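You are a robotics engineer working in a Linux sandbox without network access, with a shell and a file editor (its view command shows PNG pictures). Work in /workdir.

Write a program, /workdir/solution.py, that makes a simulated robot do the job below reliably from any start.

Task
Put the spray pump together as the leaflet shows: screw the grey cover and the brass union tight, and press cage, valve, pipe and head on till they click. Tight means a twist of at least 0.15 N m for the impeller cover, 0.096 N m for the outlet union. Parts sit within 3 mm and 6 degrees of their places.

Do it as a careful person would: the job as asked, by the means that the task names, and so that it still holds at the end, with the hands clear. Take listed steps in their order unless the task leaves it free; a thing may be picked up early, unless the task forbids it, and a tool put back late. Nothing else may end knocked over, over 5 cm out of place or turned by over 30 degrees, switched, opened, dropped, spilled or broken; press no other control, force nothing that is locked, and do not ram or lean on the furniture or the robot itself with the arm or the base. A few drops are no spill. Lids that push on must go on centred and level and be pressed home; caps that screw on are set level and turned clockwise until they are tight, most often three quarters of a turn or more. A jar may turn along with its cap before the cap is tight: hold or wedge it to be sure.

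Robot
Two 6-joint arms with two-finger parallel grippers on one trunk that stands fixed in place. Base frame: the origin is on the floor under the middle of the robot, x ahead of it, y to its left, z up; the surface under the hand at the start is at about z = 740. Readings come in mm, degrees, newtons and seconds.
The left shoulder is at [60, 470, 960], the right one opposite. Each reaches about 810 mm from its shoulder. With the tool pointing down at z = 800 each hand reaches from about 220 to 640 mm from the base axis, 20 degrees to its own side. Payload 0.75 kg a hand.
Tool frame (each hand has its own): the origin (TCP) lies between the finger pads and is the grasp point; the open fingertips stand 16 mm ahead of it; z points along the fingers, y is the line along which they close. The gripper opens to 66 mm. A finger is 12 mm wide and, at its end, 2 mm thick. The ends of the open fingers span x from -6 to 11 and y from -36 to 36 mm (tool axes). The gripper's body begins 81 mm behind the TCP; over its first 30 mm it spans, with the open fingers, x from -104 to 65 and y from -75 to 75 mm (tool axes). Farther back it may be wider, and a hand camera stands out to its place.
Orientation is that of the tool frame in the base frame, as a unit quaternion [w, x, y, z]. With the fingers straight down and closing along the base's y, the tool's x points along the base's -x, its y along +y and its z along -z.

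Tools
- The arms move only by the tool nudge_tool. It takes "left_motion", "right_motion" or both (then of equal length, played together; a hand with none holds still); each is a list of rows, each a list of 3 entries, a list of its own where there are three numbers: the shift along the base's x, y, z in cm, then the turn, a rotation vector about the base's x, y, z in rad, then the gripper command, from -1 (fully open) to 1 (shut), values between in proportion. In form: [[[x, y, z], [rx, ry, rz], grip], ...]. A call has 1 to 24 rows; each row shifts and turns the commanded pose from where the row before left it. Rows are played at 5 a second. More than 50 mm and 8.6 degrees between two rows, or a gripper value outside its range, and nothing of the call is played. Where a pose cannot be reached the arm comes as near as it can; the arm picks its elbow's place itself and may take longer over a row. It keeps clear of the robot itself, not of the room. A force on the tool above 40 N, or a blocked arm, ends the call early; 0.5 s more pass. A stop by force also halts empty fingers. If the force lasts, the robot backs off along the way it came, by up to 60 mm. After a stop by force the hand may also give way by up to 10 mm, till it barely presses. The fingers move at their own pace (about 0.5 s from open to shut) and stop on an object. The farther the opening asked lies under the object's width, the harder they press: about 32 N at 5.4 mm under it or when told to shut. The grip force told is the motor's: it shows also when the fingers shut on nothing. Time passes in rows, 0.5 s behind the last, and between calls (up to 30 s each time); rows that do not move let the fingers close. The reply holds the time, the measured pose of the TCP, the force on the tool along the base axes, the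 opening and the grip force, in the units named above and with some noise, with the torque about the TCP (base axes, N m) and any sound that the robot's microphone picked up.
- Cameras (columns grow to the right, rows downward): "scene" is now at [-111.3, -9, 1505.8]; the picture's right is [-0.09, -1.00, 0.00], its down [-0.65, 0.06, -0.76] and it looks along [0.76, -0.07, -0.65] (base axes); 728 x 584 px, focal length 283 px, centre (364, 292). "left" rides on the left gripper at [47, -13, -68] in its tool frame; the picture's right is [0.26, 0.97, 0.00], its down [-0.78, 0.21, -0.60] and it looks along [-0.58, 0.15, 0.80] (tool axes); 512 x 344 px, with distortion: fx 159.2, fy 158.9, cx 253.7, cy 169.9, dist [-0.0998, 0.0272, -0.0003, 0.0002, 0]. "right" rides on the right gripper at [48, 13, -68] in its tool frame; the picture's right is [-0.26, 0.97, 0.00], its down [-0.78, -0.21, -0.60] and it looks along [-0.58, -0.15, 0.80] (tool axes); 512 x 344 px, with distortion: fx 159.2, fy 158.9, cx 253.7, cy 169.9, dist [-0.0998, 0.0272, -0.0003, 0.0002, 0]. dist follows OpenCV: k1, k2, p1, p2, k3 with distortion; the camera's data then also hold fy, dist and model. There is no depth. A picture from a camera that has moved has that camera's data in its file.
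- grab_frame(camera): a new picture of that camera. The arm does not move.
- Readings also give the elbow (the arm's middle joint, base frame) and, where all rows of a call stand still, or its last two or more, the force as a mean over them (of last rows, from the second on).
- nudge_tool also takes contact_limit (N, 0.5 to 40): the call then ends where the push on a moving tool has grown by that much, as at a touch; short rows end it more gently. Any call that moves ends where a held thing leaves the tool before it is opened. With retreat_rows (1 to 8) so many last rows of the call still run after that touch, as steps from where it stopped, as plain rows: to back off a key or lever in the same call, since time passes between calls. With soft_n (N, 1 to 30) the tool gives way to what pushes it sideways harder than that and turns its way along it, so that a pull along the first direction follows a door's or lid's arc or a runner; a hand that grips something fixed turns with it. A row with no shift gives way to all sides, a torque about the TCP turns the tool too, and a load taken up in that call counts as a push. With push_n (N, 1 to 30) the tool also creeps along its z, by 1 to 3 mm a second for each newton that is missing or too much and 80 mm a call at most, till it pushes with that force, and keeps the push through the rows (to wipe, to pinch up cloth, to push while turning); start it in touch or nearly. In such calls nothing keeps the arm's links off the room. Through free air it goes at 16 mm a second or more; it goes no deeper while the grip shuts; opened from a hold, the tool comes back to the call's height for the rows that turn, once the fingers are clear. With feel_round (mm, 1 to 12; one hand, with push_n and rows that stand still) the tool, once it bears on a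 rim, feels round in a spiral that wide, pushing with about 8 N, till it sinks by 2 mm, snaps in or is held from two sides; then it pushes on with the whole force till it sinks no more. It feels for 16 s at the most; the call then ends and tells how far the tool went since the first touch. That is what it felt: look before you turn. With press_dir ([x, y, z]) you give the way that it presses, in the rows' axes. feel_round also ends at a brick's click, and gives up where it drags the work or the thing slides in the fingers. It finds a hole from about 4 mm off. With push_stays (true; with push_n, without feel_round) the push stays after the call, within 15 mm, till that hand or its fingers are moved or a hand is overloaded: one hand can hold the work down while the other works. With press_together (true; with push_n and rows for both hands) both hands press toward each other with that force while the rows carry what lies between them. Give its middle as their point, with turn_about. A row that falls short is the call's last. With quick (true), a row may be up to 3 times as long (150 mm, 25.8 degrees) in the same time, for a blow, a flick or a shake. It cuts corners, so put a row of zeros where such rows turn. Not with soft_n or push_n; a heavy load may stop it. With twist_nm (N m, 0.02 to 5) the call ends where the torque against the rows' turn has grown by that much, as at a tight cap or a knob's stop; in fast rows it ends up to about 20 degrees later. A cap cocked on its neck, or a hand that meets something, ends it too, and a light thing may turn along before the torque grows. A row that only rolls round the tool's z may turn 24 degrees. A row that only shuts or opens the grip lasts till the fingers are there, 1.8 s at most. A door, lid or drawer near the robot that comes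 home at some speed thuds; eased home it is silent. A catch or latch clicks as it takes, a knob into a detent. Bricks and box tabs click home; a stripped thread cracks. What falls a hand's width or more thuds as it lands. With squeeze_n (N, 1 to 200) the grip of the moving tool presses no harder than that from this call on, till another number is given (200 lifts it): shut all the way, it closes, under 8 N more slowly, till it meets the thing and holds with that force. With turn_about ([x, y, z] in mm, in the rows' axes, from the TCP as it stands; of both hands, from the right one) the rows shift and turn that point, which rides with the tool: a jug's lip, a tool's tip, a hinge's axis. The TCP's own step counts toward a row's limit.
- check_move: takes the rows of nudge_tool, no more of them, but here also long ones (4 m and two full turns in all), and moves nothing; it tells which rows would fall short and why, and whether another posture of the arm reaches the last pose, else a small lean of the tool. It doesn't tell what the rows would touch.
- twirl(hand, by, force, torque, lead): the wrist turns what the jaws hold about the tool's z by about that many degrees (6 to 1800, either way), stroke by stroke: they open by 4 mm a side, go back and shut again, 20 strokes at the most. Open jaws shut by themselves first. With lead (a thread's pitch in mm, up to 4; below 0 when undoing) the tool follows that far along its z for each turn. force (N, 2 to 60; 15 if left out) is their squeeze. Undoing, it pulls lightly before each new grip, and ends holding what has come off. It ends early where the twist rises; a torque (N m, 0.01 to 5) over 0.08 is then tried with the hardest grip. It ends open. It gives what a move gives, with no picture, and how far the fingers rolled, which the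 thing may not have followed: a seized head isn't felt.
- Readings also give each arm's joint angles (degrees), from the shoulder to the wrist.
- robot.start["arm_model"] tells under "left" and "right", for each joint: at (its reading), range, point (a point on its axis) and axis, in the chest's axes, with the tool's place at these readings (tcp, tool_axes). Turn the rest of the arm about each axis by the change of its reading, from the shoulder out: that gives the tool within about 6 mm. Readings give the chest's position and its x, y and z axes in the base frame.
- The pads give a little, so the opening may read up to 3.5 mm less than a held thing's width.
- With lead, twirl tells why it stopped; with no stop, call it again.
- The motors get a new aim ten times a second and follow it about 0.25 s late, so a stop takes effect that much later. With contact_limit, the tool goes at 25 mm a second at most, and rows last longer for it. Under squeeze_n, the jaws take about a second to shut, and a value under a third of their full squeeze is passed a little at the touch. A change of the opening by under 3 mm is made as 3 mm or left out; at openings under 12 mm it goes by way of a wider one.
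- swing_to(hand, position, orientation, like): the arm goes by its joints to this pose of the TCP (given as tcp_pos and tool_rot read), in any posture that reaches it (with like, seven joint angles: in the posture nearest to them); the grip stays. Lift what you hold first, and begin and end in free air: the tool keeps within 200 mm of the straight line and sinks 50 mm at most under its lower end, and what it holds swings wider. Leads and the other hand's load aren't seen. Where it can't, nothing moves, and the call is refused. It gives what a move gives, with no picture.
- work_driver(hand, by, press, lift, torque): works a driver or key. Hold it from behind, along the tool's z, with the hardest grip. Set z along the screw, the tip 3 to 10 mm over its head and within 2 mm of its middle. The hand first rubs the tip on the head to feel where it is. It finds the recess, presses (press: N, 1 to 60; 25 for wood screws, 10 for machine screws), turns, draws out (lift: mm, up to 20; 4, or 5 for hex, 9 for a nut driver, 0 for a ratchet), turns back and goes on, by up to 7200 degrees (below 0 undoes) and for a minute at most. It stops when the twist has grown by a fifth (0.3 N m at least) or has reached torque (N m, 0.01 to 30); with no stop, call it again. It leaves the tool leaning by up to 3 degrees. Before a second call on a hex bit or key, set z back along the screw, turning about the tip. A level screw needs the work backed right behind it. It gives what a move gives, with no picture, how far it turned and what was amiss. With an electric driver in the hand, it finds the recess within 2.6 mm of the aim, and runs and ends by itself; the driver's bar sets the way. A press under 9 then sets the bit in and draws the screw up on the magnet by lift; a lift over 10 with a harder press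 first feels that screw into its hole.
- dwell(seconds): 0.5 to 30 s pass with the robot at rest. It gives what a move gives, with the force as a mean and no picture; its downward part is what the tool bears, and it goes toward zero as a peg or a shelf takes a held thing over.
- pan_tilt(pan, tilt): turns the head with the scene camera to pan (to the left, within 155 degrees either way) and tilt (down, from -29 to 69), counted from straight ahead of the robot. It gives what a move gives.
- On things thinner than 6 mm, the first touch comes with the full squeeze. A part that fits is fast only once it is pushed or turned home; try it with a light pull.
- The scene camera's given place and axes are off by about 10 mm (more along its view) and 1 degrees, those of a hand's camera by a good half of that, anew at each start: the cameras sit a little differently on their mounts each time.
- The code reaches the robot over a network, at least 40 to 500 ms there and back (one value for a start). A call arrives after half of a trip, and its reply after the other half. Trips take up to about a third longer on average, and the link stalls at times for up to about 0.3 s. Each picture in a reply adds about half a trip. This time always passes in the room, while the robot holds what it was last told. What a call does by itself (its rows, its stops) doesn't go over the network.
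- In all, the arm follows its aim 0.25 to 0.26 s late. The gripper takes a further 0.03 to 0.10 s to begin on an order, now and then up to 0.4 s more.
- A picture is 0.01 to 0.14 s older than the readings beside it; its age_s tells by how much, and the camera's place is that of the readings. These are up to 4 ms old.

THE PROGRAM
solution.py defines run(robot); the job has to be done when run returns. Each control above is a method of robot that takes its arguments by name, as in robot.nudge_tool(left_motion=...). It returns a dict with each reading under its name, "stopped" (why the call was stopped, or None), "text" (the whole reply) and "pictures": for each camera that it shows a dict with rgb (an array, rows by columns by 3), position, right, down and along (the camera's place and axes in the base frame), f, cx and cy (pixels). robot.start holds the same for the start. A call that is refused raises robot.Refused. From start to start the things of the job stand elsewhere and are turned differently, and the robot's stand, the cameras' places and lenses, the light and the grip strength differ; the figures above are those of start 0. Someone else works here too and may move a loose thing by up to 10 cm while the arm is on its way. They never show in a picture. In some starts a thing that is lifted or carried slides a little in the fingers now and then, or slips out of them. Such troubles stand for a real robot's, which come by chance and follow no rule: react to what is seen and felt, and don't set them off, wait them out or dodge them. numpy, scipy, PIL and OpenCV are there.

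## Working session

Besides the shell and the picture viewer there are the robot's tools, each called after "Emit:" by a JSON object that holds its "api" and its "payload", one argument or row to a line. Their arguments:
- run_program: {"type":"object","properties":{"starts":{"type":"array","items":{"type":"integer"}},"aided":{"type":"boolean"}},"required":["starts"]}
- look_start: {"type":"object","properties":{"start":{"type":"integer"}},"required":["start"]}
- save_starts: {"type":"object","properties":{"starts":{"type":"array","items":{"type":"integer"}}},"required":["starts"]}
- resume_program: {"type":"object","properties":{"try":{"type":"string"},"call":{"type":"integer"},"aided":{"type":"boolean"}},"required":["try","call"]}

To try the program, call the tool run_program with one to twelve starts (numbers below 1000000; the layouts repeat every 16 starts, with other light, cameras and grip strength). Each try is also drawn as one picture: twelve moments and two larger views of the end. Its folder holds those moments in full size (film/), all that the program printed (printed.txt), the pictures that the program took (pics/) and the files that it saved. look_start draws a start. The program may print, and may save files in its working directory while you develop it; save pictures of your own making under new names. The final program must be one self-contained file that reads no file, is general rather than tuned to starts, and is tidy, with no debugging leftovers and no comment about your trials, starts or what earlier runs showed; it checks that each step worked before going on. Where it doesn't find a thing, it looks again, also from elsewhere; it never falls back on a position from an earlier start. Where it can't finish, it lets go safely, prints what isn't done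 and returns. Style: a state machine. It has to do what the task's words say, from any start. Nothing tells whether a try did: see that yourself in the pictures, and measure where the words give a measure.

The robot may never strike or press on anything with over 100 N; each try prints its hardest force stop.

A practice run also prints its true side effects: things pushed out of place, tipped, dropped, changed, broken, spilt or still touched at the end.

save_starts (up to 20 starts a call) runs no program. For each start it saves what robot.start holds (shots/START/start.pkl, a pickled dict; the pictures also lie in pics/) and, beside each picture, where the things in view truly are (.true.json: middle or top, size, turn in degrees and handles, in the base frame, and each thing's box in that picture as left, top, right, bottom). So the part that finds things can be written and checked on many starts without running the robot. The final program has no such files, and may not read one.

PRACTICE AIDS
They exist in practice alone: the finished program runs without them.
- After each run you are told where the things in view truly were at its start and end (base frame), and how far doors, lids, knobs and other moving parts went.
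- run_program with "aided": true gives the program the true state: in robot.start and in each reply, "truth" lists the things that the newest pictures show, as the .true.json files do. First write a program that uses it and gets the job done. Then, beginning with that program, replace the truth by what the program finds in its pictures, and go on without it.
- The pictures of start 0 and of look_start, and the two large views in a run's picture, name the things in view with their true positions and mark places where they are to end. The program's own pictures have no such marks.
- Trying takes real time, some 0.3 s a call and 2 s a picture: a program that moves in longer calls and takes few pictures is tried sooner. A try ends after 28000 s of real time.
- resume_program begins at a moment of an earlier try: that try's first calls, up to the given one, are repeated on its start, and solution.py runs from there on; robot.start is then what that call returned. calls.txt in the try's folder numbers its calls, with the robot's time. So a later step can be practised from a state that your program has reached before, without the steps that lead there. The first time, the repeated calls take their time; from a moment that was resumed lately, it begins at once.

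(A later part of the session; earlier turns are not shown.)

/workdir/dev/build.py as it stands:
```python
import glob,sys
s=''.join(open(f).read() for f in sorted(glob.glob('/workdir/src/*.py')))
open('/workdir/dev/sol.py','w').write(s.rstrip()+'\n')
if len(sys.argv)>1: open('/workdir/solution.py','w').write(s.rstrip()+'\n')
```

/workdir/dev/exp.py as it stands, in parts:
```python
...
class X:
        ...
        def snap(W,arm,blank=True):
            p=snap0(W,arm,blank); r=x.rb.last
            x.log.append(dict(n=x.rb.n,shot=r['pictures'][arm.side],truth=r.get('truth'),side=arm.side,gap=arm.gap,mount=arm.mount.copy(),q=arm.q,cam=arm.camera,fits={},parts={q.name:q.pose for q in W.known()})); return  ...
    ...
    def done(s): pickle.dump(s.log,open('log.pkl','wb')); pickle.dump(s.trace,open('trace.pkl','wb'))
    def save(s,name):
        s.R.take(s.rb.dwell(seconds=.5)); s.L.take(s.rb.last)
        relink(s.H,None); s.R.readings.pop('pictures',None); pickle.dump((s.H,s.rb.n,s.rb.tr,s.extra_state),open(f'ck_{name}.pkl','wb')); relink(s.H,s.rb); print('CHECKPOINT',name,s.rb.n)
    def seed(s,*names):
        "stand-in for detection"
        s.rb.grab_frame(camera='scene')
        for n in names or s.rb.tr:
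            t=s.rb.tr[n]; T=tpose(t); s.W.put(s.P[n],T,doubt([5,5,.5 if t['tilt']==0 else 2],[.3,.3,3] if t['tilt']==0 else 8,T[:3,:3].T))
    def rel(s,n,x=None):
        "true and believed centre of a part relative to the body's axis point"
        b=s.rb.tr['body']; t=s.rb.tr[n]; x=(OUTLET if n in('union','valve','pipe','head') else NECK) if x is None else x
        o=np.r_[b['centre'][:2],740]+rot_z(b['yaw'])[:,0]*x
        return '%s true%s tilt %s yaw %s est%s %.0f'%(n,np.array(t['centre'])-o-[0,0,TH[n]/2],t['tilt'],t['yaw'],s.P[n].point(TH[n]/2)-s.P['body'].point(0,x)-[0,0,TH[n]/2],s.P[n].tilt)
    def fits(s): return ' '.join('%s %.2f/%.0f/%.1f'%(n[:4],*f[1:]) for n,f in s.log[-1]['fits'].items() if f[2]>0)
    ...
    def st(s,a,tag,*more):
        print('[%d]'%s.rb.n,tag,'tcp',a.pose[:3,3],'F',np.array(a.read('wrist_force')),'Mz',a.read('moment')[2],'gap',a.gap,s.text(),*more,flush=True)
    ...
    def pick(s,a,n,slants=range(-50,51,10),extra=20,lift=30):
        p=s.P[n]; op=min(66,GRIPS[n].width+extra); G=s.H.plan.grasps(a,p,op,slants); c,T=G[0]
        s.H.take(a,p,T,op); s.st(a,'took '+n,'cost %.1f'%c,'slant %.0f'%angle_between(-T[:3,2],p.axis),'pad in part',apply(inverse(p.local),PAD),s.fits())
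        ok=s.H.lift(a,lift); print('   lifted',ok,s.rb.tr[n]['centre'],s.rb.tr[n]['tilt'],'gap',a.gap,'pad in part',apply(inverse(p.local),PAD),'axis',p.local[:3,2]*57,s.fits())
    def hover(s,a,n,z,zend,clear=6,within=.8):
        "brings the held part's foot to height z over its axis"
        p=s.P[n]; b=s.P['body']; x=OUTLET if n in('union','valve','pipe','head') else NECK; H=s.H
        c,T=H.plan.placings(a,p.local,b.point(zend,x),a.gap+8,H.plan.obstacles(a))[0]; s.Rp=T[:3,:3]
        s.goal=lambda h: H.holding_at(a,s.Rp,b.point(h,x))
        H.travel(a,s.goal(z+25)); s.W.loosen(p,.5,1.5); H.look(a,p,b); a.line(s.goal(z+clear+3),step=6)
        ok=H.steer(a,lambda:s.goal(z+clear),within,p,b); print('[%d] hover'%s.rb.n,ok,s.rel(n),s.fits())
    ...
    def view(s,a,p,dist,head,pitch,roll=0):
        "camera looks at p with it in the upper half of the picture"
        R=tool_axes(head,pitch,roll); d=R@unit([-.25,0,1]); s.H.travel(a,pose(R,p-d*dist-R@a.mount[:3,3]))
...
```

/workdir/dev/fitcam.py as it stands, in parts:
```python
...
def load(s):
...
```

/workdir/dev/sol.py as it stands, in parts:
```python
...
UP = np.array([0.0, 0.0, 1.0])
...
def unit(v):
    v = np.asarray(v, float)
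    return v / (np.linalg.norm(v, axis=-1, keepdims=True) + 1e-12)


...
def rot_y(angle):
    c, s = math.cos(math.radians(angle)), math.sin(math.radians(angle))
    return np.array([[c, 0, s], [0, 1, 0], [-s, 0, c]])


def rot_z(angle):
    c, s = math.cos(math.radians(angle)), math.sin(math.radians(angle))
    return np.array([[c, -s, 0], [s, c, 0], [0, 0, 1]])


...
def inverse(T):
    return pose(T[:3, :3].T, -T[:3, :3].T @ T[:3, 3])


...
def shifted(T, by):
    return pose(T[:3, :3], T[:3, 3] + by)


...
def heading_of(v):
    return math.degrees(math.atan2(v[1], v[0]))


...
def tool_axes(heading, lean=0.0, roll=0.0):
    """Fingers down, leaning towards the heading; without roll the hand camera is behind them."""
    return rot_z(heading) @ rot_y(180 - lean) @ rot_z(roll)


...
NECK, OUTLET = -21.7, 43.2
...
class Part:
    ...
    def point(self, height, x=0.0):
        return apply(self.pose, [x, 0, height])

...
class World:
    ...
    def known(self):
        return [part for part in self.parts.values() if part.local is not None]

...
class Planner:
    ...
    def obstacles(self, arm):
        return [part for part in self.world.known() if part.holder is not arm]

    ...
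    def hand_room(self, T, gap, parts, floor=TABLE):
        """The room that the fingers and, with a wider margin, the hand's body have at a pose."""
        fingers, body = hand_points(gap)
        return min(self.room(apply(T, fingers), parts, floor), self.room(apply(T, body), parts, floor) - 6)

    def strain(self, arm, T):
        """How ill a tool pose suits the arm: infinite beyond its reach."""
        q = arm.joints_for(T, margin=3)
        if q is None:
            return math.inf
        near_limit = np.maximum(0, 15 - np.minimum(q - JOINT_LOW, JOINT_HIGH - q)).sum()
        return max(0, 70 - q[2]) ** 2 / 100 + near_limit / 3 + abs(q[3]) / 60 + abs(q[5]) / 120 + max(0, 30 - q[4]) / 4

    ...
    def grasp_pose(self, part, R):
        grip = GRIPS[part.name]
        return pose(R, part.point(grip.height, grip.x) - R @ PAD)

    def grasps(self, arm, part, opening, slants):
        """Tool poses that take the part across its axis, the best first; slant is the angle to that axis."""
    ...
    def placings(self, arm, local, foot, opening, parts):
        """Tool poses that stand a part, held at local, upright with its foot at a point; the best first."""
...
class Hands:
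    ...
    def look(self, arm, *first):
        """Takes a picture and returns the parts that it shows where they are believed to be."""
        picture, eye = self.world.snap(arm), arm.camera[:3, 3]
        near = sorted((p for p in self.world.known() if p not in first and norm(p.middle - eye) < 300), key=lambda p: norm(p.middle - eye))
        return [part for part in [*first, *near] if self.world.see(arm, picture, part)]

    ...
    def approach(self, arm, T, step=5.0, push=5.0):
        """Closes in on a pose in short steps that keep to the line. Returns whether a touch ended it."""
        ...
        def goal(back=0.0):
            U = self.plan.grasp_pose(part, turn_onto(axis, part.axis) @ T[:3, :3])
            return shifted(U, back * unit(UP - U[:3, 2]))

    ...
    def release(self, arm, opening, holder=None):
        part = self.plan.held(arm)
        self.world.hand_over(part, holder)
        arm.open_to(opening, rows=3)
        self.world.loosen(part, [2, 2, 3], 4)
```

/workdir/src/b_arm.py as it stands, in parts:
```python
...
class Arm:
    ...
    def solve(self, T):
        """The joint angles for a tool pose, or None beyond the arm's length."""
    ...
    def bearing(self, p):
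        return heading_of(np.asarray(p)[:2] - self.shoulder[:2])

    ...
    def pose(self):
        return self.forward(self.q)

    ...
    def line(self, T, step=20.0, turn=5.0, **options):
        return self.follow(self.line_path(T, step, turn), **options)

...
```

```bash
cd /workdir; cat src/e_world.py src/f_plan.py
```

```text
# ------------------------------------------------------------------ what is where

def adjoint(T):
    """Takes a twist from the frame T to the frame that T is given in."""
    R = T[:3, :3]
    return np.block([[R, np.cross(T[:3, 3], R.T).T], [np.zeros((3, 3)), R]])


def doubt(shift, turn, axes=np.eye(3)):
    """The covariance of a twist, from spreads in mm and degrees along and about the given axes."""
    to_own = adjoint(pose(axes))
    return to_own @ np.diag(np.r_[np.broadcast_to(shift, 3), np.radians(np.broadcast_to(turn, 3))] ** 2) @ to_own.T


class Part:
    """A part of the pump. Its place is kept relative to its holder: an arm, the pump's body or the room (None)."""

    def __init__(self, name, slot):
        self.name, self.slot, self.solids = name, slot, SHAPES[name]
        self.height = max(solid.high for solid in self.solids)
        self.radius = max(solid.radius for solid in self.solids)
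        self.holder, self.local = None, None

    @property
    def pose(self):
        return self.local if self.holder is None else self.holder.pose @ self.local

    @property
    def axis(self):
        return self.pose[:3, 2]

    def point(self, height, x=0.0):
        return apply(self.pose, [x, 0, height])

    @property
    def middle(self):
        return self.point(self.height / 2)

    @property
    def tilt(self):
        return angle_between(self.axis, UP)

    @property
    def rims(self):
        """Points round the corners of its outlines, in its own frame."""
        return np.concatenate([centres + outward * r + UP * z for solid in self.solids
                               for centres, outward in [solid.ring(12)] for r, z in solid.outline if r > 0])

    @property
    def lowest(self):
        return apply(self.pose, self.rims)[:, 2].min()

    def distance(self, points):
        own = apply(inverse(self.pose), points)
        return min(solid.distance(own).min() for solid in self.solids)


class World:
    """A Kalman filter over the arms' joint errors, the cameras' mounts and the places of the parts."""

    STEADY_ERROR = np.array([0.7, 0.7, 0.7, 1.5, 1.3, 3.0])
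    PASSING_ERROR = np.array([0.07, 0.07, 0.09, 0.15, 0.15, 0.15])

    def __init__(self, robot):
        self.robot, readings = robot, dict(robot.start)
        self.arms = [Arm(robot, side, readings) for side in ("left", "right")]
        slots = (slice(k, k + 6) for k in range(0, 600, 6))
        self.slots = {arm: (next(slots), next(slots), next(slots)) for arm in self.arms}
        self.parts = {name: Part(name, next(slots)) for name in SHAPES}
        self.size = next(slots).start
        self.cov = np.zeros((self.size, self.size))
        self.passing = {arm: np.zeros(6) for arm in self.arms}
        self.last_look = {arm: arm.q for arm in self.arms}
        for steady, passing, mount in self.slots.values():
            self.cov[steady, steady] = np.diag(self.STEADY_ERROR ** 2)
            self.cov[passing, passing] = np.diag(self.PASSING_ERROR ** 2)
            self.cov[mount, mount] = doubt([4, 4, 10], 0.45)

    def known(self):
        return [part for part in self.parts.values() if part.local is not None]

    def sensitivity(self, thing):
        """How the twist of a tool or a part, in its own frame, follows the filter's state."""
        J = np.zeros((6, self.size))
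        if isinstance(thing, Arm):
            steady, passing, _ = self.slots[thing]
            per_degree = thing.jacobian(thing.q) * np.repeat([1000, 1], 3)[:, None] * math.radians(1)
            J[:, steady] = J[:, passing] = adjoint(pose(thing.pose[:3, :3].T)) @ per_degree
        elif thing is not None:
            J = adjoint(inverse(thing.local)) @ self.sensitivity(thing.holder)
            J[:, thing.slot] += np.eye(6)
        return J

    def correct(self, J, information, pull):
        gain = self.cov @ J.T @ np.linalg.inv(np.eye(len(J)) + information @ J @ self.cov @ J.T)
        change = gain @ pull
        self.cov -= gain @ information @ J @ self.cov
        self.cov = (self.cov + self.cov.T) / 2
        for arm, (steady, passing, mount) in self.slots.items():
            arm.offset = arm.offset + change[steady] + change[passing]
            self.passing[arm] += change[passing]
            arm.mount = arm.mount @ from_twist(change[mount])
        for part in self.known():
            part.local = part.local @ from_twist(change[part.slot])

    def put(self, part, T, spread, holder=None):
        """Starts a part's estimate afresh."""
        part.holder, part.local = holder, T
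        self.cov[part.slot] = self.cov[:, part.slot] = 0
        self.cov[part.slot, part.slot] = spread

    def loosen(self, part, shift, turn):
        """Allows that a part has moved by about so much along and about the room's axes."""
        self.cov[part.slot, part.slot] += doubt(shift, turn, part.pose[:3, :3].T)

    def hand_over(self, part, holder):
        local = part.pose if holder is None else inverse(holder.pose) @ part.pose
        F = np.eye(self.size)
        F[part.slot] = self.sensitivity(part) - adjoint(inverse(local)) @ self.sensitivity(holder)
        self.cov = F @ self.cov @ F.T
        part.holder, part.local = holder, local

    def snap(self, arm, blank=True):
        """Takes a picture. The passing part of the joints' errors fades with the way that the arm has come."""
        shot = self.robot.grab_frame(camera=arm.side)["pictures"][arm.side]
        picture = Picture(shot)
        axes = Rotation.from_matrix(np.c_[shot["right"], shot["down"], shot["along"]]).as_matrix()
        arm.note(pose(axes, shot["position"]) @ inverse(arm.told_mount))
        passing, kept = self.slots[arm][1], 0.9 * math.exp(-norm(arm.q - self.last_look[arm]) / 25)
        self.cov[passing] *= kept
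        self.cov[:, passing] *= kept
        self.cov[passing, passing] += np.diag(self.PASSING_ERROR ** 2) * (1 - kept ** 2)
        arm.offset = arm.offset - (1 - kept) * self.passing[arm]
        self.passing[arm] *= kept
        self.last_look[arm] = arm.q
        if blank:
            picture.blank([apply(inverse(arm.mount), hull) for side in (-1, 1) for hull in Finger(side, arm.gap).hulls])
        return picture

    def camera_sensitivity(self, arm):
        J = adjoint(inverse(arm.mount)) @ self.sensitivity(arm)
        J[:, self.slots[arm][2]] += np.eye(6)
        return J

    def see_fingers(self, arm):
        """Finds how the camera sits on its mount from where the fingers show."""
        picture, M = self.snap(arm, blank=False), inverse(arm.mount)
        J = self.sensitivity(arm) - adjoint(arm.mount) @ self.camera_sensitivity(arm)
        fit = picture.fit([Finger(side, arm.gap) for side in (-1, 1)], M, J @ self.cov @ J.T)
        if fit.agreement > 0.7:
            self.correct(J, 0.3 * fit.information, 0.3 * fit.pull)
        return fit.agreement > 0.7

    def screens(self, arm, part):
        """The parts that may hide the given one, posed in the camera's frame."""
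        to_camera = inverse(arm.camera)
        return [(other.solids, to_camera @ other.pose) for other in self.known() if other is not part]

    def measure(self, arm, picture, part):
        """Fits a part to a picture and returns the fit with its sensitivity, without taking it in."""
        M = inverse(arm.camera) @ part.pose
        J = self.sensitivity(part) - adjoint(inverse(M)) @ self.camera_sensitivity(arm)
        return picture.fit(part.solids, M, J @ self.cov @ J.T, self.screens(arm, part)), J

    def see(self, arm, picture, part):
        """Improves the estimates with a part's outline, if the picture shows it where it is believed to be."""
        fit, J = self.measure(arm, picture, part)
        good = fit.agreement > 0.5 and fit.size > 15 and fit.surprise < 5
        if good:
            self.correct(J, fit.information, fit.pull)
        return good


# ------------------------------------------------------------------ planning

PAD = np.array([3.0, 0.0, 12.0])
Grip = namedtuple("Grip", "x height width squeeze shut", defaults=[0])
GRIPS = {"body": Grip(NECK, 58.5, 39, 200), "impeller": Grip(0, 43, 8.8, 15), "seal": Grip(0, 0.0, 51, 200, 50.0),
         "cover": Grip(0, 28, 17.4, 200), "blue ring": Grip(0, 8.5, 42, 10), "white ring": Grip(0, 7.5, 42, 10),
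         "cage": Grip(0, 22, 49.6, 200), "union": Grip(0, 16, 24.2, 200), "valve": Grip(0, 20, 20, 200),
         "pipe": Grip(0, 44, 17, 200), "head": Grip(0, 25.5, 37.8, 200)}


class Planner:
    """Chooses poses and ways that the arms can reach without touching anything."""

    def __init__(self, world):
        self.world = world

    def held(self, arm):
        return next((part for part in self.world.known() if part.holder is arm), None)

    def obstacles(self, arm):
        return [part for part in self.world.known() if part.holder is not arm]

    def room(self, points, parts, floor=TABLE):
        """The least distance of points from the furniture and the given parts."""
        least = min((points[:, 2] - floor).min(), (points[:, 1] + 590).min(),
                    np.maximum(points[:, 0] - 200, points[:, 2] - 840).min())
        for part in parts:
            if np.linalg.norm(points - part.middle, axis=1).min() < 100:
                least = min(least, part.distance(points))
        return min(least, Solid.HALO - 1)

    def hand_room(self, T, gap, parts, floor=TABLE):
        """The room that the fingers and, with a wider margin, the hand's body have at a pose."""
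        fingers, body = hand_points(gap)
        return min(self.room(apply(T, fingers), parts, floor), self.room(apply(T, body), parts, floor) - 6)

    def strain(self, arm, T):
        """How ill a tool pose suits the arm: infinite beyond its reach."""
        q = arm.joints_for(T, margin=3)
        if q is None:
            return math.inf
        near_limit = np.maximum(0, 15 - np.minimum(q - JOINT_LOW, JOINT_HIGH - q)).sum()
        return max(0, 70 - q[2]) ** 2 / 100 + near_limit / 3 + abs(q[3]) / 60 + abs(q[5]) / 120 + max(0, 30 - q[4]) / 4

    def way(self, arm, T):
        """Joint angles along a way to a pose, over whatever stands between."""
        goal, load, parts = arm.joints_for(T), self.held(arm), self.obstacles(arm)
        if goal is None:
            raise Trouble("a pose is out of reach")
        points = np.vstack([*hand_points(max(arm.gap, arm.opening) if load is None else arm.gap),
                            *([] if load is None else [apply(load.local, load.rims)])])

        def room_at(q):
            return self.room(apply(arm.forward(q), points), parts, TABLE + 25)

        def raised(q, by):
            above = arm.joints_for(shifted(arm.forward(q), by * UP))
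            return q - [0, by / 9, 0, 0, 0, 0] if above is None else above

        wanted, ways = min(20, room_at(arm.q) - 1, room_at(goal) - 1), []
        for first, last in ((0, 0), (40, 0), (0, 40), (40, 40), (90, 40), (40, 90), (90, 90), (150, 150), (220, 220)):
            corners = [arm.q, raised(arm.q, first), raised(goal, last), goal]
            path = [q for a, b in zip(corners, corners[1:]) if norm(b - a) > 0.01 for q in arm.joint_path(b, a)] or [goal]
            ways.append((min(map(room_at, path)), path))
            if ways[-1][0] >= wanted:
                return path
        return max(ways, key=lambda way: way[0])[1]

    def grasp_pose(self, part, R):
        grip = GRIPS[part.name]
        return pose(R, part.point(grip.height, grip.x) - R @ PAD)

    def grasps(self, arm, part, opening, slants):
        """Tool poses that take the part across its axis, the best first; slant is the angle to that axis."""
        frame = rot_z(heading_of(part.axis) if part.tilt > 5 else 0) @ rot_y(part.tilt if part.tilt > 5 else 0)
        frame = turn_onto(frame[:, 2], part.axis) @ frame
        others, found = [p for p in self.obstacles(arm) if p is not part], []
        floor = BOARD if part.lowest > BOARD - 3 else TABLE
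        for slant in slants:
            for spin in range(0, 360, 15):
                T = self.grasp_pose(part, frame @ tool_axes(spin, slant))
                cost = max(self.strain(arm, T), self.strain(arm, shifted(T, 25 * UP - 15 * T[:3, 2])))
                if cost < math.inf and abs(T[2, 1]) < 0.4 and T[2, 2] < -0.5:
                    room = min(self.hand_room(T, opening, others, floor - 3), self.hand_room(T, opening, [part], 0) + 4)
                    if room > 0:
                        found.append((cost + abs(slant) / 5 + max(0, 8 - room) + 10 * abs(T[2, 1]), T))
        return sorted(found, key=lambda grasp: grasp[0])

    def placings(self, arm, local, foot, opening, parts):
        """Tool poses that stand a part, held at local, upright with its foot at a point; the best first."""
        found = []
        for spin in range(0, 360, 10):
            T = pose(rot_z(spin), foot) @ inverse(local)
            cost = max(self.strain(arm, T), self.strain(arm, shifted(T, 40 * UP)))
            if cost < math.inf:
                room = self.hand_room(T, opening, parts)
                if room > -3:
                    found.append((cost + max(0, 6 - room), T))
        return sorted(found, key=lambda placing: placing[0])
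```

```bash
cd /workdir; cat src/g_skills.py dev/exp.py solution.py dev/viz.py dev/show.py
```

```text
# ------------------------------------------------------------------ skills

class Hands:
    """Moves that are steered by what the hand cameras see."""

    def __init__(self, robot):
        self.robot = robot
        self.world = World(robot)
        self.plan = Planner(self.world)
        self.left, self.right = self.world.arms

    def travel(self, arm, T):
        if arm.follow(self.plan.way(arm, T)):
            raise Trouble("the arm met something on its way")

    def park(self, arm):
        self.travel(arm, pose(tool_axes(arm.sign * 15), [400, -arm.sign * 400, 950]))

    def look(self, arm, *first):
        """Takes a picture and returns the parts that it shows where they are believed to be."""
        picture, eye = self.world.snap(arm), arm.camera[:3, 3]
        near = sorted((p for p in self.world.known() if p not in first and norm(p.middle - eye) < 300), key=lambda p: norm(p.middle - eye))
        return [part for part in [*first, *near] if self.world.see(arm, picture, part)]

    def steer(self, arm, goal, within, *parts, tries=4, upright=0.35):
        """Looks and corrects until the tool is at a pose that goal() derives from the estimates."""
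        for _ in range(tries):
            self.look(arm, *parts)
            if norm((arm.pose[:3, 3] - goal()[:3, 3]) * [1, 1, upright]) < within:
                return True
            for _ in range(3):
                arm.inch(goal())
                if norm((arm.pose[:3, 3] - goal()[:3, 3]) * [1, 1, upright]) < within * 0.8:
                    break
        return False

    def approach(self, arm, T, step=5.0, push=5.0):
        """Closes in on a pose in short steps that keep to the line. Returns whether a touch ended it."""
        back = unit(arm.pose[:3, 3] - T[:3, 3])
        back = UP if back[2] > 0.9 else back
        free = np.array(arm.read("wrist_force"))[2]
        for _ in range(30):
            left = (arm.pose[:3, 3] - T[:3, 3]) @ back
            if left < 1:
                break
            if arm.inch(shifted(T, back * max(0, left - min(step, max(2, left / 2))))) or arm.read("wrist_force")[2] - free > push:
                return True
            on_line = shifted(T, back * ((arm.pose[:3, 3] - T[:3, 3]) @ back))
            if norm(arm.pose[:3, 3] - on_line[:3, 3]) > 1.3:
                arm.inch(on_line)
        return False

    def take(self, arm, part, T, opening):
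        """Closes the fingers on a part from the tool pose T, which follows the part's estimate."""
        grip, axis = GRIPS[part.name], part.axis

        def goal(back=0.0):
            U = self.plan.grasp_pose(part, turn_onto(axis, part.axis) @ T[:3, :3])
            return shifted(U, back * unit(UP - U[:3, 2]))

        arm.opening = opening
        self.travel(arm, goal(45))
        self.look(arm, part)
        arm.line(goal(22), step=8)
        self.steer(arm, lambda: goal(22), 2.0, part, tries=2)
        self.approach(arm, goal())
        self.steer(arm, goal, 1.5, part, tries=2, upright=0.6)
        arm.open_to(grip.shut, rows=4, squeeze_n=grip.squeeze)
        self.world.loosen(part, [1.5, 1.5, 0.5], 2.5)
        self.world.hand_over(part, arm)
        self.look(arm, part)

    def lift(self, arm, by):
        arm.line(shifted(arm.pose, by * UP), step=7)
        part = self.plan.held(arm)
        self.world.loosen(part, 0.7, 2.5)
        return part in self.look(arm, part)

    def holding_at(self, arm, R, foot, axis=UP):
        """The tool pose, turned about like R, that has the held part's foot at a point and its axis as given."""
        local = self.plan.held(arm).local
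        R = turn_onto(R @ local[:3, 2], axis) @ R
        return pose(R, foot - R @ local[:3, 3])

    def release(self, arm, opening, holder=None):
        part = self.plan.held(arm)
        self.world.hand_over(part, holder)
        arm.open_to(opening, rows=3)
        self.world.loosen(part, [2, 2, 3], 4)
import sys,pickle,os,re,copy; sys.path.insert(0,'/workdir/dev')
from viz import *
import sol
class Count:
    "robot proxy that counts calls and keeps truth"
    def __init__(s,robot): s.r=robot; s.n=0; s.start=robot.start; s.Refused=robot.Refused; s.tr={}; s.last=None; s.eat(robot.start)
    def eat(s,r):
        for t in r.get('truth',[]) or []:
            if t['name'] in NAMES: s.tr[NAMES[t['name']]]=t
    def __getattr__(s,k):
        def f(**kw):
            s.n+=1; r=getattr(s.r,k)(**kw); s.eat(r); s.last=r; return r
        return f
def relink(H,rb):
    H.robot=H.world.robot=rb
    for a in H.world.arms: a.robot=rb
class X:
    def __init__(s,robot,ck=None,cls=Hands):
        s.rb=Count(robot); s.log=[]
        if ck:
            s.H,s.rb.n,tr,s.extra_state=pickle.load(open(ck,'rb')); s.rb.tr={**tr,**s.rb.tr}; relink(s.H,s.rb)
            for a in s.H.world.arms:
                if not hasattr(a,'command'): a.relax()
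        else: s.H=cls(s.rb); s.extra_state={}
        s.W=s.H.world; s.L,s.R=s.W.arms; s.P=s.W.parts; x=s
        snap0,meas0=World.snap,World.measure
        def snap(W,arm,blank=True):
            p=snap0(W,arm,blank); r=x.rb.last
            x.log.append(dict(n=x.rb.n,shot=r['pictures'][arm.side],truth=r.get('truth'),side=arm.side,gap=arm.gap,mount=arm.mount.copy(),q=arm.q,cam=arm.camera,fits={},parts={q.name:q.pose for q in W.known()})); return p
        def measure(W,arm,pic,part,*a,**k):
            f,J=meas0(W,arm,pic,part,*a,**k); x.log[-1]['fits'][part.name]=(f.pose,f.agreement,f.size,f.surprise); return f,J
        World.snap,World.measure=snap,measure
        play0=Arm.play; s.trace=[]
        def play(a,aims,**k):
            e=dict(side=a.side,who=sys._getframe(1).f_code.co_name+'<'+sys._getframe(2).f_code.co_name,c0=a.command.copy(),q0=a.q_read.copy(),droop=a.droop.copy(),t0=a.readings['time'],cmds=[q-a.offset+a.droop for q in aims],p0=a.pose)
            r=play0(a,aims,**k); e.update(n=x.rb.n,q1=a.q_read.copy(),t1=a.readings['time'],p1=a.pose,F=np.array(a.read('wrist_force')),stop=r,goal=sys._getframe(1).f_locals.get('T')); x.trace.append(e); return r
        Arm.play=play
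    def done(s): pickle.dump(s.log,open('log.pkl','wb')); pickle.dump(s.trace,open('trace.pkl','wb'))
    def save(s,name):
        s.R.take(s.rb.dwell(seconds=.5)); s.L.take(s.rb.last)
        relink(s.H,None); s.R.readings.pop('pictures',None); pickle.dump((s.H,s.rb.n,s.rb.tr,s.extra_state),open(f'ck_{name}.pkl','wb')); relink(s.H,s.rb); print('CHECKPOINT',name,s.rb.n)
    def seed(s,*names):
        "stand-in for detection"
        s.rb.grab_frame(camera='scene')
        for n in names or s.rb.tr:
            t=s.rb.tr[n]; T=tpose(t); s.W.put(s.P[n],T,doubt([5,5,.5 if t['tilt']==0 else 2],[.3,.3,3] if t['tilt']==0 else 8,T[:3,:3].T))
    def rel(s,n,x=None):
        "true and believed centre of a part relative to the body's axis point"
        b=s.rb.tr['body']; t=s.rb.tr[n]; x=(OUTLET if n in('union','valve','pipe','head') else NECK) if x is None else x
        o=np.r_[b['centre'][:2],740]+rot_z(b['yaw'])[:,0]*x
        return '%s true%s tilt %s yaw %s est%s %.0f'%(n,np.array(t['centre'])-o-[0,0,TH[n]/2],t['tilt'],t['yaw'],s.P[n].point(TH[n]/2)-s.P['body'].point(0,x)-[0,0,TH[n]/2],s.P[n].tilt)
    def fits(s): return ' '.join('%s %.2f/%.0f/%.1f'%(n[:4],*f[1:]) for n,f in s.log[-1]['fits'].items() if f[2]>0)
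    def text(s):
        return ' | '.join(l for l in s.R.readings['text'].split('\n') if not re.match(r'(left|right)[_ ]|time|chest|head pan|truth',l))
    def st(s,a,tag,*more):
        print('[%d]'%s.rb.n,tag,'tcp',a.pose[:3,3],'F',np.array(a.read('wrist_force')),'Mz',a.read('moment')[2],'gap',a.gap,s.text(),*more,flush=True)
    def raw(s,a,rows,**kw):
        g=1-2*a.opening/66; a.take(s.rb.nudge_tool(**{a.side+'_motion':[[list(np.array(r[0])/10),list(np.radians(r[1])),g] for r in rows]},**kw)); a.lead=np.zeros(6)
    def pick(s,a,n,slants=range(-50,51,10),extra=20,lift=30):
        p=s.P[n]; op=min(66,GRIPS[n].width+extra); G=s.H.plan.grasps(a,p,op,slants); c,T=G[0]
        s.H.take(a,p,T,op); s.st(a,'took '+n,'cost %.1f'%c,'slant %.0f'%angle_between(-T[:3,2],p.axis),'pad in part',apply(inverse(p.local),PAD),s.fits())
        ok=s.H.lift(a,lift); print('   lifted',ok,s.rb.tr[n]['centre'],s.rb.tr[n]['tilt'],'gap',a.gap,'pad in part',apply(inverse(p.local),PAD),'axis',p.local[:3,2]*57,s.fits())
    def hover(s,a,n,z,zend,clear=6,within=.8):
        "brings the held part's foot to height z over its axis"
        p=s.P[n]; b=s.P['body']; x=OUTLET if n in('union','valve','pipe','head') else NECK; H=s.H
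        c,T=H.plan.placings(a,p.local,b.point(zend,x),a.gap+8,H.plan.obstacles(a))[0]; s.Rp=T[:3,:3]
        s.goal=lambda h: H.holding_at(a,s.Rp,b.point(h,x))
        H.travel(a,s.goal(z+25)); s.W.loosen(p,.5,1.5); H.look(a,p,b); a.line(s.goal(z+clear+3),step=6)
        ok=H.steer(a,lambda:s.goal(z+clear),within,p,b); print('[%d] hover'%s.rb.n,ok,s.rel(n),s.fits())
    def movebody(s):
        R,H,b=s.R,s.H,s.P['body']; s.pick(R,'body',lift=50)
        for k in range(2):
            want=wrap(-90-heading_of(b.pose[:3,0]))
            opts=[]
            for d in range(-180,181,10):
                T=pose(rot_z(-90+d),np.array([285,22,740])-rot_z(-90+d)[:,0]*NECK)@inverse(b.local); opts.append((H.plan.strain(R,T)+abs(d)/4,d,T))
            c,d,T=min(opts,key=lambda o:o[0]); H.travel(R,shifted(T,[0,0,45])); R.line(shifted(T,[0,0,5]),step=5)
            H.approach(R,shifted(T,[0,0,-1]),push=20); H.release(R,66); L=b.pose
            s.W.put(b,pose(rot_z(heading_of(L[:3,0])),[*L[:2,3],740]),doubt([5,5,.3],[.2,.2,6])); R.line(shifted(R.pose,[0,0,40]),step=10); H.look(R,b)
            print('body',d,b.pose[:3,3],heading_of(b.pose[:3,0]),s.rb.tr['body']['centre'],s.rb.tr['body']['yaw'],s.fits())
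            if abs(d)<=20: break
            s.pick(R,'body',lift=40)
    def view(s,a,p,dist,head,pitch,roll=0):
        "camera looks at p with it in the upper half of the picture"
        R=tool_axes(head,pitch,roll); d=R@unit([-.25,0,1]); s.H.travel(a,pose(R,p-d*dist-R@a.mount[:3,3]))
    def begin(s):
        H=s.H
        for a in s.W.arms:
            a.relax(); H.park(a); ok=[s.W.see_fingers(a)]; a.open_to(42,rows=3); ok.append(s.W.see_fingers(a)); a.opening=66; print(ok)
        s.seed()
        for a,p in ((s.R,[550,-190,750]),(s.L,[550,150,750])):
            for dh,pitch,roll in ((0,35,0),(25,25,50),(-20,30,-60)):
                s.view(a,np.array(p),260,a.bearing(p)+dh,pitch,roll); print(len(H.look(a)),end=' ')
            H.park(a)
    def yaws(s,n): b=s.rb.tr['body']; t=s.rb.tr[n]; return 'rel %.0f z %.0f tilt %d body %s %.0f'%(wrap(t['yaw']-b['yaw']),t['foot_top_z'][0]-740,t['tilt'],b['centre'][:2],b['yaw'])
import sys; sys.path.insert(0,'/workdir/dev')
from exp import *
def run(robot):
    x=X(robot,'/workdir/runs/031_start3/ck_cover.pkl'); R,L,H,P=x.R,x.L,x.H,x.P; p=P['cover']; b=P['body']
    def s(tag): x.W.snap(L); x.st(L,tag,L.q[5].round(),x.yaws('cover'))
    try:
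        H.release(L,32,b)
        for k in range(4):
            L.roll(-160-L.q[5]); Rr=L.pose[:3,:3]; Rr=turn_onto(Rr[:,2],-UP)@Rr
            ok=H.steer(L,lambda:pose(Rr,p.point(22)+[0,0,16]),1,p,b); L.open_to(0,rows=2,squeeze_n=200); L.press(10,p.middle)
            st=L.roll(320,16,twist_nm=.15); s('rolled')
            if st: break
            L.press(0,p.middle); L.open_to(32); x.W.loosen(b,[2,2,0],[0,0,2]); x.W.loosen(p,[0,0,2],0)
        L.press(15,p.middle); L.roll(12,2); s('tight'); L.press(0,p.middle); L.open_to(32); L.line(shifted(L.pose,[0,0,40]),step=8); H.look(L,b,p); print(x.rel('cover')); x.save('tight')
        for n,z0,z1 in (('blue ring',95,67),('white ring',95,80),('cage',95,70)):
            x.pick(L,n); x.hover(L,n,z0,z1,clear=4); x.save(n[:4]+'hover')
            t=H.approach(L,x.goal(z1-3),step=4); H.look(L,P[n],b); x.st(L,'on',t,x.rel(n),x.fits()); x.save(n[:4]+'on')
            if n=='cage':
                for f in (5,10,15,20,25): L.press(f,P[n].middle); H.look(L,P[n],b); x.st(L,'press %d'%f,x.rel(n))
                L.press(0,P[n].middle)
            H.release(L,min(66,L.gap+10),b); L.line(shifted(L.pose,[0,0,40]),step=6); H.look(L,P[n]); print(x.rel(n),x.fits())
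        H.park(L); x.save('cage')
    finally: x.done()
import sys; sys.path.insert(0,'/workdir/dev')
from sol import *
from mont import mont
NAMES={'pump body':'body','impeller':'impeller','seal ring':'seal','coarse filter ring':'blue ring','fine filter ring':'white ring','impeller cover':'cover','filter cage':'cage','outlet union':'union','check valve':'valve','riser pipe':'pipe','spray head':'head'}
TH={'body':63,'impeller':50,'seal':3.5,'blue ring':14,'white ring':12,'cover':40,'cage':32,'union':34,'valve':40,'pipe':68,'head':30}
np.set_printoptions(precision=1,suppress=True,linewidth=200)
def tpose(t):
    "pose from truth (lying heading = yaw-90; small tilts have unknown direction)"
    n=NAMES[t['name']]; c=np.array(t['centre'],float)
    if t['tilt']<40: R=rot_z(t['yaw'] if n=='body' else 0); 
    else: R=rot_z(t['yaw']-90)@rot_y(t['tilt'])
    if t['tilt']==0: return pose(R,[*c[:2],t['foot_top_z'][0]])
    return pose(R,c-R[:,2]*TH[n]/2)
def overlay(pic,items,scale=2,box=None,gamma=.7):
    "items: (solids,M,others)"
    im=(255*(pic.rgb[:,:,::-1].clip(0,255)/255.)**gamma).astype(np.uint8); im[pic.free<.5]=im[pic.free<.5]*.75+[50,0,0]
    x0,y0,x1,y1=box or (0,0,512,344); im=cv2.resize(im[y0:y1,x0:x1],None,fx=scale,fy=scale,interpolation=cv2.INTER_CUBIC)
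    for so,M,ot in items:
        _,px,_,_,w=pic.outline(so,M,ot)
        for u,k in zip(px,w): cv2.circle(im,tuple(np.round(((u-[x0,y0]+.5)*scale-.5)*8).astype(int)),8,(0,255,0) if k>.9 else (255,0,255),-1,cv2.LINE_AA,3)
    return im
from viz import *
import pickle,glob
run=glob.glob('/workdir/runs/%03d_*'%int(sys.argv[1].split(':')[0])+(sys.argv[1].split(':')[1] if ':' in sys.argv[1] else ''))[0]; L=pickle.load(open(run+'/log.pkl','rb')); ims=[]
half=int(sys.argv[3]) if len(sys.argv)>3 else 100; plain=len(sys.argv)>4
for n in eval(sys.argv[2]):
    e=[e for e in L if e['n']<=n][-1]; p=Picture(e['shot']); Wc=inverse(e['mount']); p.blank([apply(Wc,h) for s in(-1,1) for h in Finger(s,e['gap']).hulls])
    M={k:inverse(e['cam'])@T for k,T in e['parts'].items()}; M.update({k:f[0] for k,f in e['fits'].items()})
    c=p.pixels(apply(Wc,[3,0,35])).astype(int); box=(max(0,c[0]-half),max(0,c[1]-half),c[0]+half,c[1]+half)
    if plain: p.free[:]=1
    im=overlay(p,[] if plain else [(SHAPES[k],M[k],[(SHAPES[o],M[o]) for o in M if o!=k]) for k in e['fits']],max(1,round(200/half)),box,.6); cv2.putText(im,str(e['n']),(3,14),0,.5,(0,255,255),1); ims.append(im)
mont(ims,min(4,len(ims)),'/workdir/pics/m.png')
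```

```bash
cd /workdir; ls runs | tail -5; ls runs/038_start3 | head -30; ls start0 start0/pics shots/0; cat dev/mont.py
```

```text
034_start3
035_start3
036_start3
037_start3
038_start3
calls.txt
ck_bluehover.pkl
ck_blueon.pkl
ck_cage.pkl
ck_cagehover.pkl
ck_cageon.pkl
ck_tight.pkl
ck_whithover.pkl
ck_whiton.pkl
film
film.png
log.pkl
pics
printed.txt
solution.py
trace.pkl
shots/0:
pics
start.pkl

start0:
pics

start0/pics:
000_left.json
000_left.png
000_right.json
000_right.png
000_scene.json
000_scene.png
import sys, cv2, numpy as np
def mont(ims,cols,out,scale=1.0,gamma=1.0):
    ims=[cv2.resize(i,None,fx=scale,fy=scale,interpolation=cv2.INTER_CUBIC) if scale!=1 else i for i in ims]
    h=max(i.shape[0] for i in ims); w=max(i.shape[1] for i in ims); rows=-(-len(ims)//cols)
    M=np.zeros((rows*h,cols*w,3),np.uint8)
    for k,i in enumerate(ims): M[(k//cols)*h:(k//cols)*h+i.shape[0],(k%cols)*w:(k%cols)*w+i.shape[1]]=i
    if gamma!=1: M=(255*(M/255.)**gamma).astype(np.uint8)
    cv2.imwrite(out,M)
if __name__=='__main__':
    cols,scale,gamma=int(sys.argv[1]),float(sys.argv[2]),float(sys.argv[3])
    ims=[]
    for f in sys.argv[4:]:
        i=cv2.imread(f); cv2.putText(i,f.split('/')[-1][:-4],(3,12),0,0.4,(0,255,255),1); ims.append(i)
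    mont(ims,cols,'/workdir/pics/m.png',scale,gamma)
```

View /workdir/start0/pics/000_scene.png

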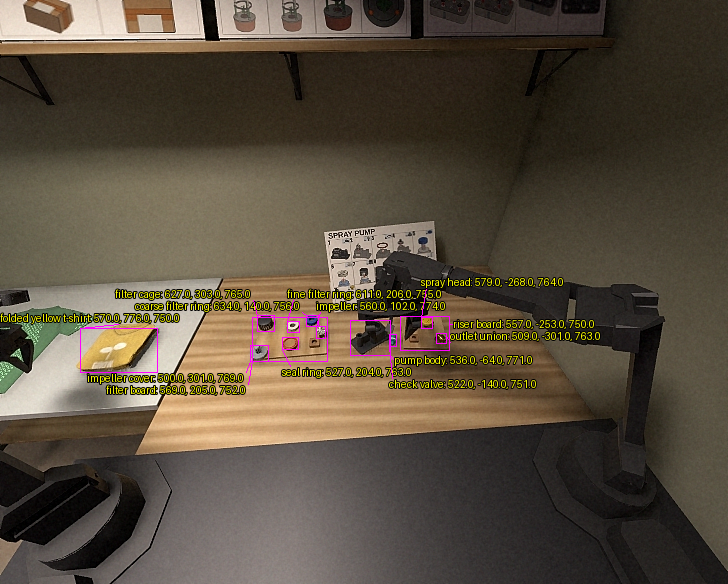

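```bash
cd /workdir; cat > solution.py <<'EOF'
import sys; sys.path.insert(0,'/workdir/dev')
from exp import *
def run(robot):
    x=X(robot,'/workdir/runs/038_start3/ck_cage.pkl'); R,L,H,P=x.R,x.L,x.H,x.P; b=P['body']
    try:
        x.seed('body'); print({n:(x.rb.tr[n]['centre'],x.rb.tr[n]['tilt'],x.rb.tr[n]['yaw']) for n in ('union','valve','pipe','head')})
        n='union'; p=P[n]
        x.view(R,b.point(50,OUTLET),170,R.bearing(b.middle),20); H.look(R,b); print(x.fits())
        x.pick(R,n,slants=[-55,-50,-45,45,50,55],extra=16,lift=40); x.save('unionup')
        x.hover(R,n,56,48,clear=4); x.save('unionhover')
        t=H.approach(R,x.goal(44),step=3); H.look(R,p,b); x.st(R,'on',t,x.rel(n),x.fits()); x.save('unionon')
        H.release(R,R.gap+14,b); x.W.snap(R); print(x.rel(n))
        R.line(shifted(R.pose,40*unit(UP-R.pose[:3,2])),step=6); H.look(R,p,b); print(x.rel(n),x.fits()); x.save('unionin')
    finally: x.done()
EOF
python3 dev/build.py
```

```text
(no output)
```

Emit:
{"api": "resume_program", "payload": {
  "try": "038_start3",
  "call": 550,
  "aided": true
}}

```text
start 3: the program crashed; ended at 650 s after 3 calls; force stops 0; side effects: none; picture: runs/039_start3/film.png
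truly, at the start (base frame, mm): pump body middle [593.0, -45.0, 771.0], turned 16.0 degrees; impeller middle [481.0, 110.0, 774.0], turned -2.0 degrees; seal ring middle [517.0, 186.0, 763.0], turned -90.0 degrees; coarse filter ring middle [592.0, 68.0, 756.0], turned -97.0 degrees; fine filter ring middle [579.0, 202.0, 755.0], turned 101.0 degrees; impeller cover middle [517.0, 269.0, 769.0], turned -90.0 degrees; filter cage middle [596.0, 285.0, 765.0], turned -59.0 degrees; outlet union middle [547.0, -190.0, 762.0], turned 162.0 degrees; check valve middle [498.0, -337.0, 753.0], turned 158.0 degrees; riser pipe middle [597.0, -211.0, 783.0], turned -90.0 degrees; spray head middle [557.0, -314.0, 764.0], turned 59.0 degrees; folded yellow t-shirt middle [570.0, 776.0, 750.0], turned -91.0 degrees; riser board middle [559.0, -249.0, 750.0], turned -90.0 degrees
truly, at the end (base frame, mm): pump body middle [288.0, 1.0, 771.0], turned -78.0 degrees; impeller middle [283.0, 23.0, 781.0], turned -4.0 degrees; seal ring middle [284.0, 23.0, 794.0], turned -138.0 degrees; coarse filter ring middle [283.0, 23.0, 815.0], turned 147.0 degrees; fine filter ring middle [283.0, 23.0, 828.0], turned 63.0 degrees; impeller cover middle [284.0, 23.0, 815.0], turned -115.0 degrees; filter cage middle [284.0, 23.0, 824.0], turned -109.0 degrees; outlet union middle [547.0, -190.0, 762.0], turned 162.0 degrees; check valve middle [498.0, -337.0, 753.0], turned 158.0 degrees; riser pipe middle [597.0, -211.0, 783.0], turned -90.0 degrees; spray head middle [557.0, -314.0, 764.0], turned 59.0 degrees; filter board middle [558.0, 187.0, 752.0], turned -90.0 degrees; riser board middle [559.0, -249.0, 750.0], turned -90.0 degrees
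{'union': ([547.0, -190.0, 762.0], 90, 162.0), 'valve': ([498.0, -337.0, 753.0], 83, 158.0), 'pipe': ([597.0, -211.0, 783.0], 0, -90.0), 'head': ([557.0, -314.0, 764.0], 0, 59.0)}
body 0.75/168/0.7 cage 0.76/52/0.8 cove 0.84/29/0.3 seal 0.77/17/0.4
Traceback (most recent call last):
  File "solution.py", line 9, in run
    x.pick(R,n,slants=[-55,-50,-45,45,50,55],extra=16,lift=40); x.save('unionup')
    ~~~~~~^^^^^^^^^^^^^^^^^^^^^^^^^^^^^^^^^^^^^^^^^^^^^^^^^^^^
  File "/workdir/dev/exp.py", line 60, in pick
    p=s.P[n]; op=min(66,GRIPS[n].width+extra); G=s.H.plan.grasps(a,p,op,slants); c,T=G[0]
                                                                                     ~^^^
IndexError: list index out of range
```

```bash
cd /workdir; cat > dev/t.py <<'EOF'
from exp import *
H,n,tr,ex=pickle.load(open('/workdir/runs/038_start3/ck_cage.pkl','rb'))
W=H.world; L,R=W.arms
for name in ('union','valve'):
  part=W.parts[name]; print(name,part.middle,part.tilt,heading_of(part.axis),part.lowest)
  frame = rot_z(heading_of(part.axis)) @ rot_y(part.tilt)
  others=[p for p in W.known() if p is not part]
  for slant in (-90,-70,-60,-50,50,60,70,90):
    for spin in range(0,360,15):
        T=H.plan.grasp_pose(part,frame@tool_axes(spin,slant))
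        if abs(T[2,1])<.2 and T[2,2]<-.5:
            q=R.solve(T)
            print(slant,spin,q,'%.1f'%H.plan.strain(R,T),'%.1f %.1f'%(H.plan.hand_room(T,40,others,746),H.plan.hand_room(T,40,[part],0)))
EOF
cd dev; python3 t.py
```

```text
union [ 551.5 -190.8  761.2] 90.53820498283993 71.57642425276146 749.4319372376534
-90 180 [ 29.4  56.2  54.2  -0.4  70.1 138. ] 4.7 5.2 8.5
-70 180 None inf 5.2 8.2
-60 180 None inf 6.0 8.2
-50 180 None inf 7.8 8.0
50 0 None inf 8.0 8.0
60 0 None inf 7.3 8.2
70 0 None inf 2.8 8.2
90 0 [ 29.8  57.3  51.8  -0.4  71.2 -41.6] 5.1 2.5 8.5
valve [ 500.8 -337.9  752. ] 77.84918548832643 70.96474478530739 738.3668290628741
-90 180 [ 11.6  35.2  99.8  16.4  39.9 108.5] 1.2 -0.2 10.5
-70 180 [ 19.2  40.6  87.8  -7.4  56.7 132.6] 1.2 -0.3 10.2
-60 180 [ 22.5  45.1  80.4 -14.4  67.1 138.6] 1.4 -0.9 10.2
-50 180 [ 25.3  50.7  72.1 -20.   78.1 142.1] 1.5 -1.3 10.0
50 0 [ 25.7  51.7  70.7 -19.8  78.7 -37.7] 0.6 -3.2 10.0
60 0 [ 22.9  46.   79.2 -14.3  67.7 -41.1] 0.6 -1.5 10.2
70 0 [ 19.8  41.3  86.7  -7.3  57.2 -47. ] 0.5 0.0 10.2
90 0 [ 12.2  35.5  98.9  16.1  40.4 -70.6] 0.9 -0.6 10.5
```

```bash
cd /workdir; cat > dev/t.py <<'EOF'
from exp import *
H,n,tr,ex=pickle.load(open('/workdir/runs/038_start3/ck_cage.pkl','rb'))
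W=H.world; L,R=W.arms; b=W.parts['body']; part=W.parts['union']
print(b.point(0,OUTLET))
for name,z in (('union',46),('valve',68)):
  part=W.parts[name]
  for slant in (-80,-70,-60,-50,-40,40,50,60,70,80,90):
    part.local=pose(); local=inverse(H.plan.grasp_pose(part,tool_axes(0,slant)))
    part.local=pose(p=[600,-400,750])
    Pl=H.plan.placings(R,local,b.point(z,OUTLET),40,H.plan.obstacles(R))
    print(name,slant,len(Pl),[('%.1f'%c,round(heading_of(T[:3,2])),R.solve(T).round().tolist()) for c,T in Pl[:2]])
part=W.parts['union']
for spot in ([330,-200],[400,-250],[350,-300],[420,-150]):
  out=[]
  for h in range(0,360,30):
    part.local=pose(rot_z(h)@rot_y(90),[*spot,752])
    out.append(' '.join('%.0f'%G[0][0] if G else '-' for s in (-50,50) for G in [H.plan.grasps(R,part,40,[s])]))
  print(spot,round(R.bearing(spot)),' | '.join(out))
EOF
cd dev; python3 t.py
```

```text
[286.2 -41.1 739.9]
union -80 0 []
union -70 0 []
union -60 8 [('1.4', 140, [40.0, 49.0, 85.0, 61.0, 76.0, 47.0]), ('1.5', 150, [41.0, 53.0, 75.0, 55.0, 85.0, 48.0])]
union -50 10 [('1.3', 150, [43.0, 49.0, 78.0, 49.0, 78.0, 52.0]), ('1.3', 160, [44.0, 53.0, 68.0, 44.0, 87.0, 51.0])]
union -40 12 [('1.1', 160, [47.0, 48.0, 72.0, 37.0, 80.0, 54.0]), ('1.2', 150, [46.0, 44.0, 80.0, 41.0, 72.0, 57.0])]
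union 40 12 [('1.7', 160, [47.0, 48.0, 73.0, 37.0, 80.0, -126.0]), ('1.7', 150, [47.0, 44.0, 81.0, 41.0, 72.0, -122.0])]
union 50 10 [('1.8', 160, [45.0, 52.0, 69.0, 44.0, 87.0, -129.0]), ('1.9', 150, [44.0, 48.0, 78.0, 49.0, 78.0, -128.0])]
union 60 9 [('2.0', 150, [41.0, 53.0, 75.0, 55.0, 85.0, -131.0]), ('2.1', 140, [40.0, 48.0, 86.0, 62.0, 76.0, -132.0])]
union 70 8 [('2.3', 140, [39.0, 53.0, 83.0, 68.0, 83.0, -137.0]), ('2.4', 130, [38.0, 49.0, 93.0, 76.0, 75.0, -141.0])]
union 80 6 [('2.8', 120, [37.0, 50.0, 101.0, 91.0, 78.0, -151.0]), ('2.9', 130, [37.0, 54.0, 91.0, 82.0, 84.0, -145.0])]
union 90 0 []
valve -80 0 []
valve -70 8 [('1.5', 140, [38.0, 50.0, 84.0, 68.0, 84.0, 45.0]), ('1.6', 130, [38.0, 46.0, 94.0, 75.0, 76.0, 41.0])]
valve -60 10 [('1.4', 150, [41.0, 50.0, 76.0, 55.0, 86.0, 50.0]), ('1.4', 140, [40.0, 45.0, 86.0, 61.0, 77.0, 49.0])]
valve -50 11 [('1.3', 160, [44.0, 50.0, 68.0, 44.0, 89.0, 52.0]), ('1.3', 150, [43.0, 45.0, 78.0, 48.0, 80.0, 54.0])]
valve -40 13 [('1.1', 160, [47.0, 46.0, 72.0, 37.0, 82.0, 55.0]), ('1.2', 150, [46.0, 41.0, 80.0, 40.0, 74.0, 59.0])]
valve 40 25 [('1.6', 160, [47.0, 45.0, 73.0, 37.0, 82.0, -124.0]), ('1.7', 150, [47.0, 41.0, 80.0, 41.0, 74.0, -120.0])]
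valve 50 13 [('1.8', 160, [45.0, 50.0, 69.0, 44.0, 89.0, -127.0]), ('1.8', 150, [44.0, 45.0, 78.0, 48.0, 80.0, -125.0])]
valve 60 10 [('2.0', 150, [41.0, 49.0, 76.0, 55.0, 86.0, -129.0]), ('2.1', 140, [41.0, 44.0, 86.0, 61.0, 77.0, -130.0])]
valve 70 8 [('2.3', 140, [39.0, 49.0, 84.0, 68.0, 84.0, -135.0]), ('2.4', 130, [38.0, 45.0, 95.0, 75.0, 76.0, -138.0])]
valve 80 7 [('2.5', 130, [37.0, 50.0, 93.0, 81.0, 84.0, -143.0]), ('2.7', 120, [37.0, 46.0, 103.0, 91.0, 78.0, -148.0])]
valve 90 5 [('2.9', 120, [37.0, 52.0, 100.0, 96.0, 87.0, -152.0]), ('3.6', 130, [36.0, 56.0, 90.0, 87.0, 92.0, -146.0])]
[330, -200] 45 12 11 | 23 11 | 23 11 | 12 - | 18 - | - - | - - | - - | 21 20 | 13 12 | 12 11 | 12 11
[400, -250] 33 15 18 | 31 16 | 17 13 | 12 11 | 12 11 | 13 12 | 13 12 | 22 21 | 14 13 | 13 12 | 12 11 | 12 -
[350, -300] 30 15 13 | 24 10 | 20 10 | 12 11 | 12 11 | 14 - | 21 - | 24 - | 18 12 | 13 12 | 12 11 | 12 11
[420, -150] 42 - - | - - | - - | 28 - | 13 - | 12 - | 13 12 | 21 19 | 18 17 | 13 12 | 12 11 | 15 21
```

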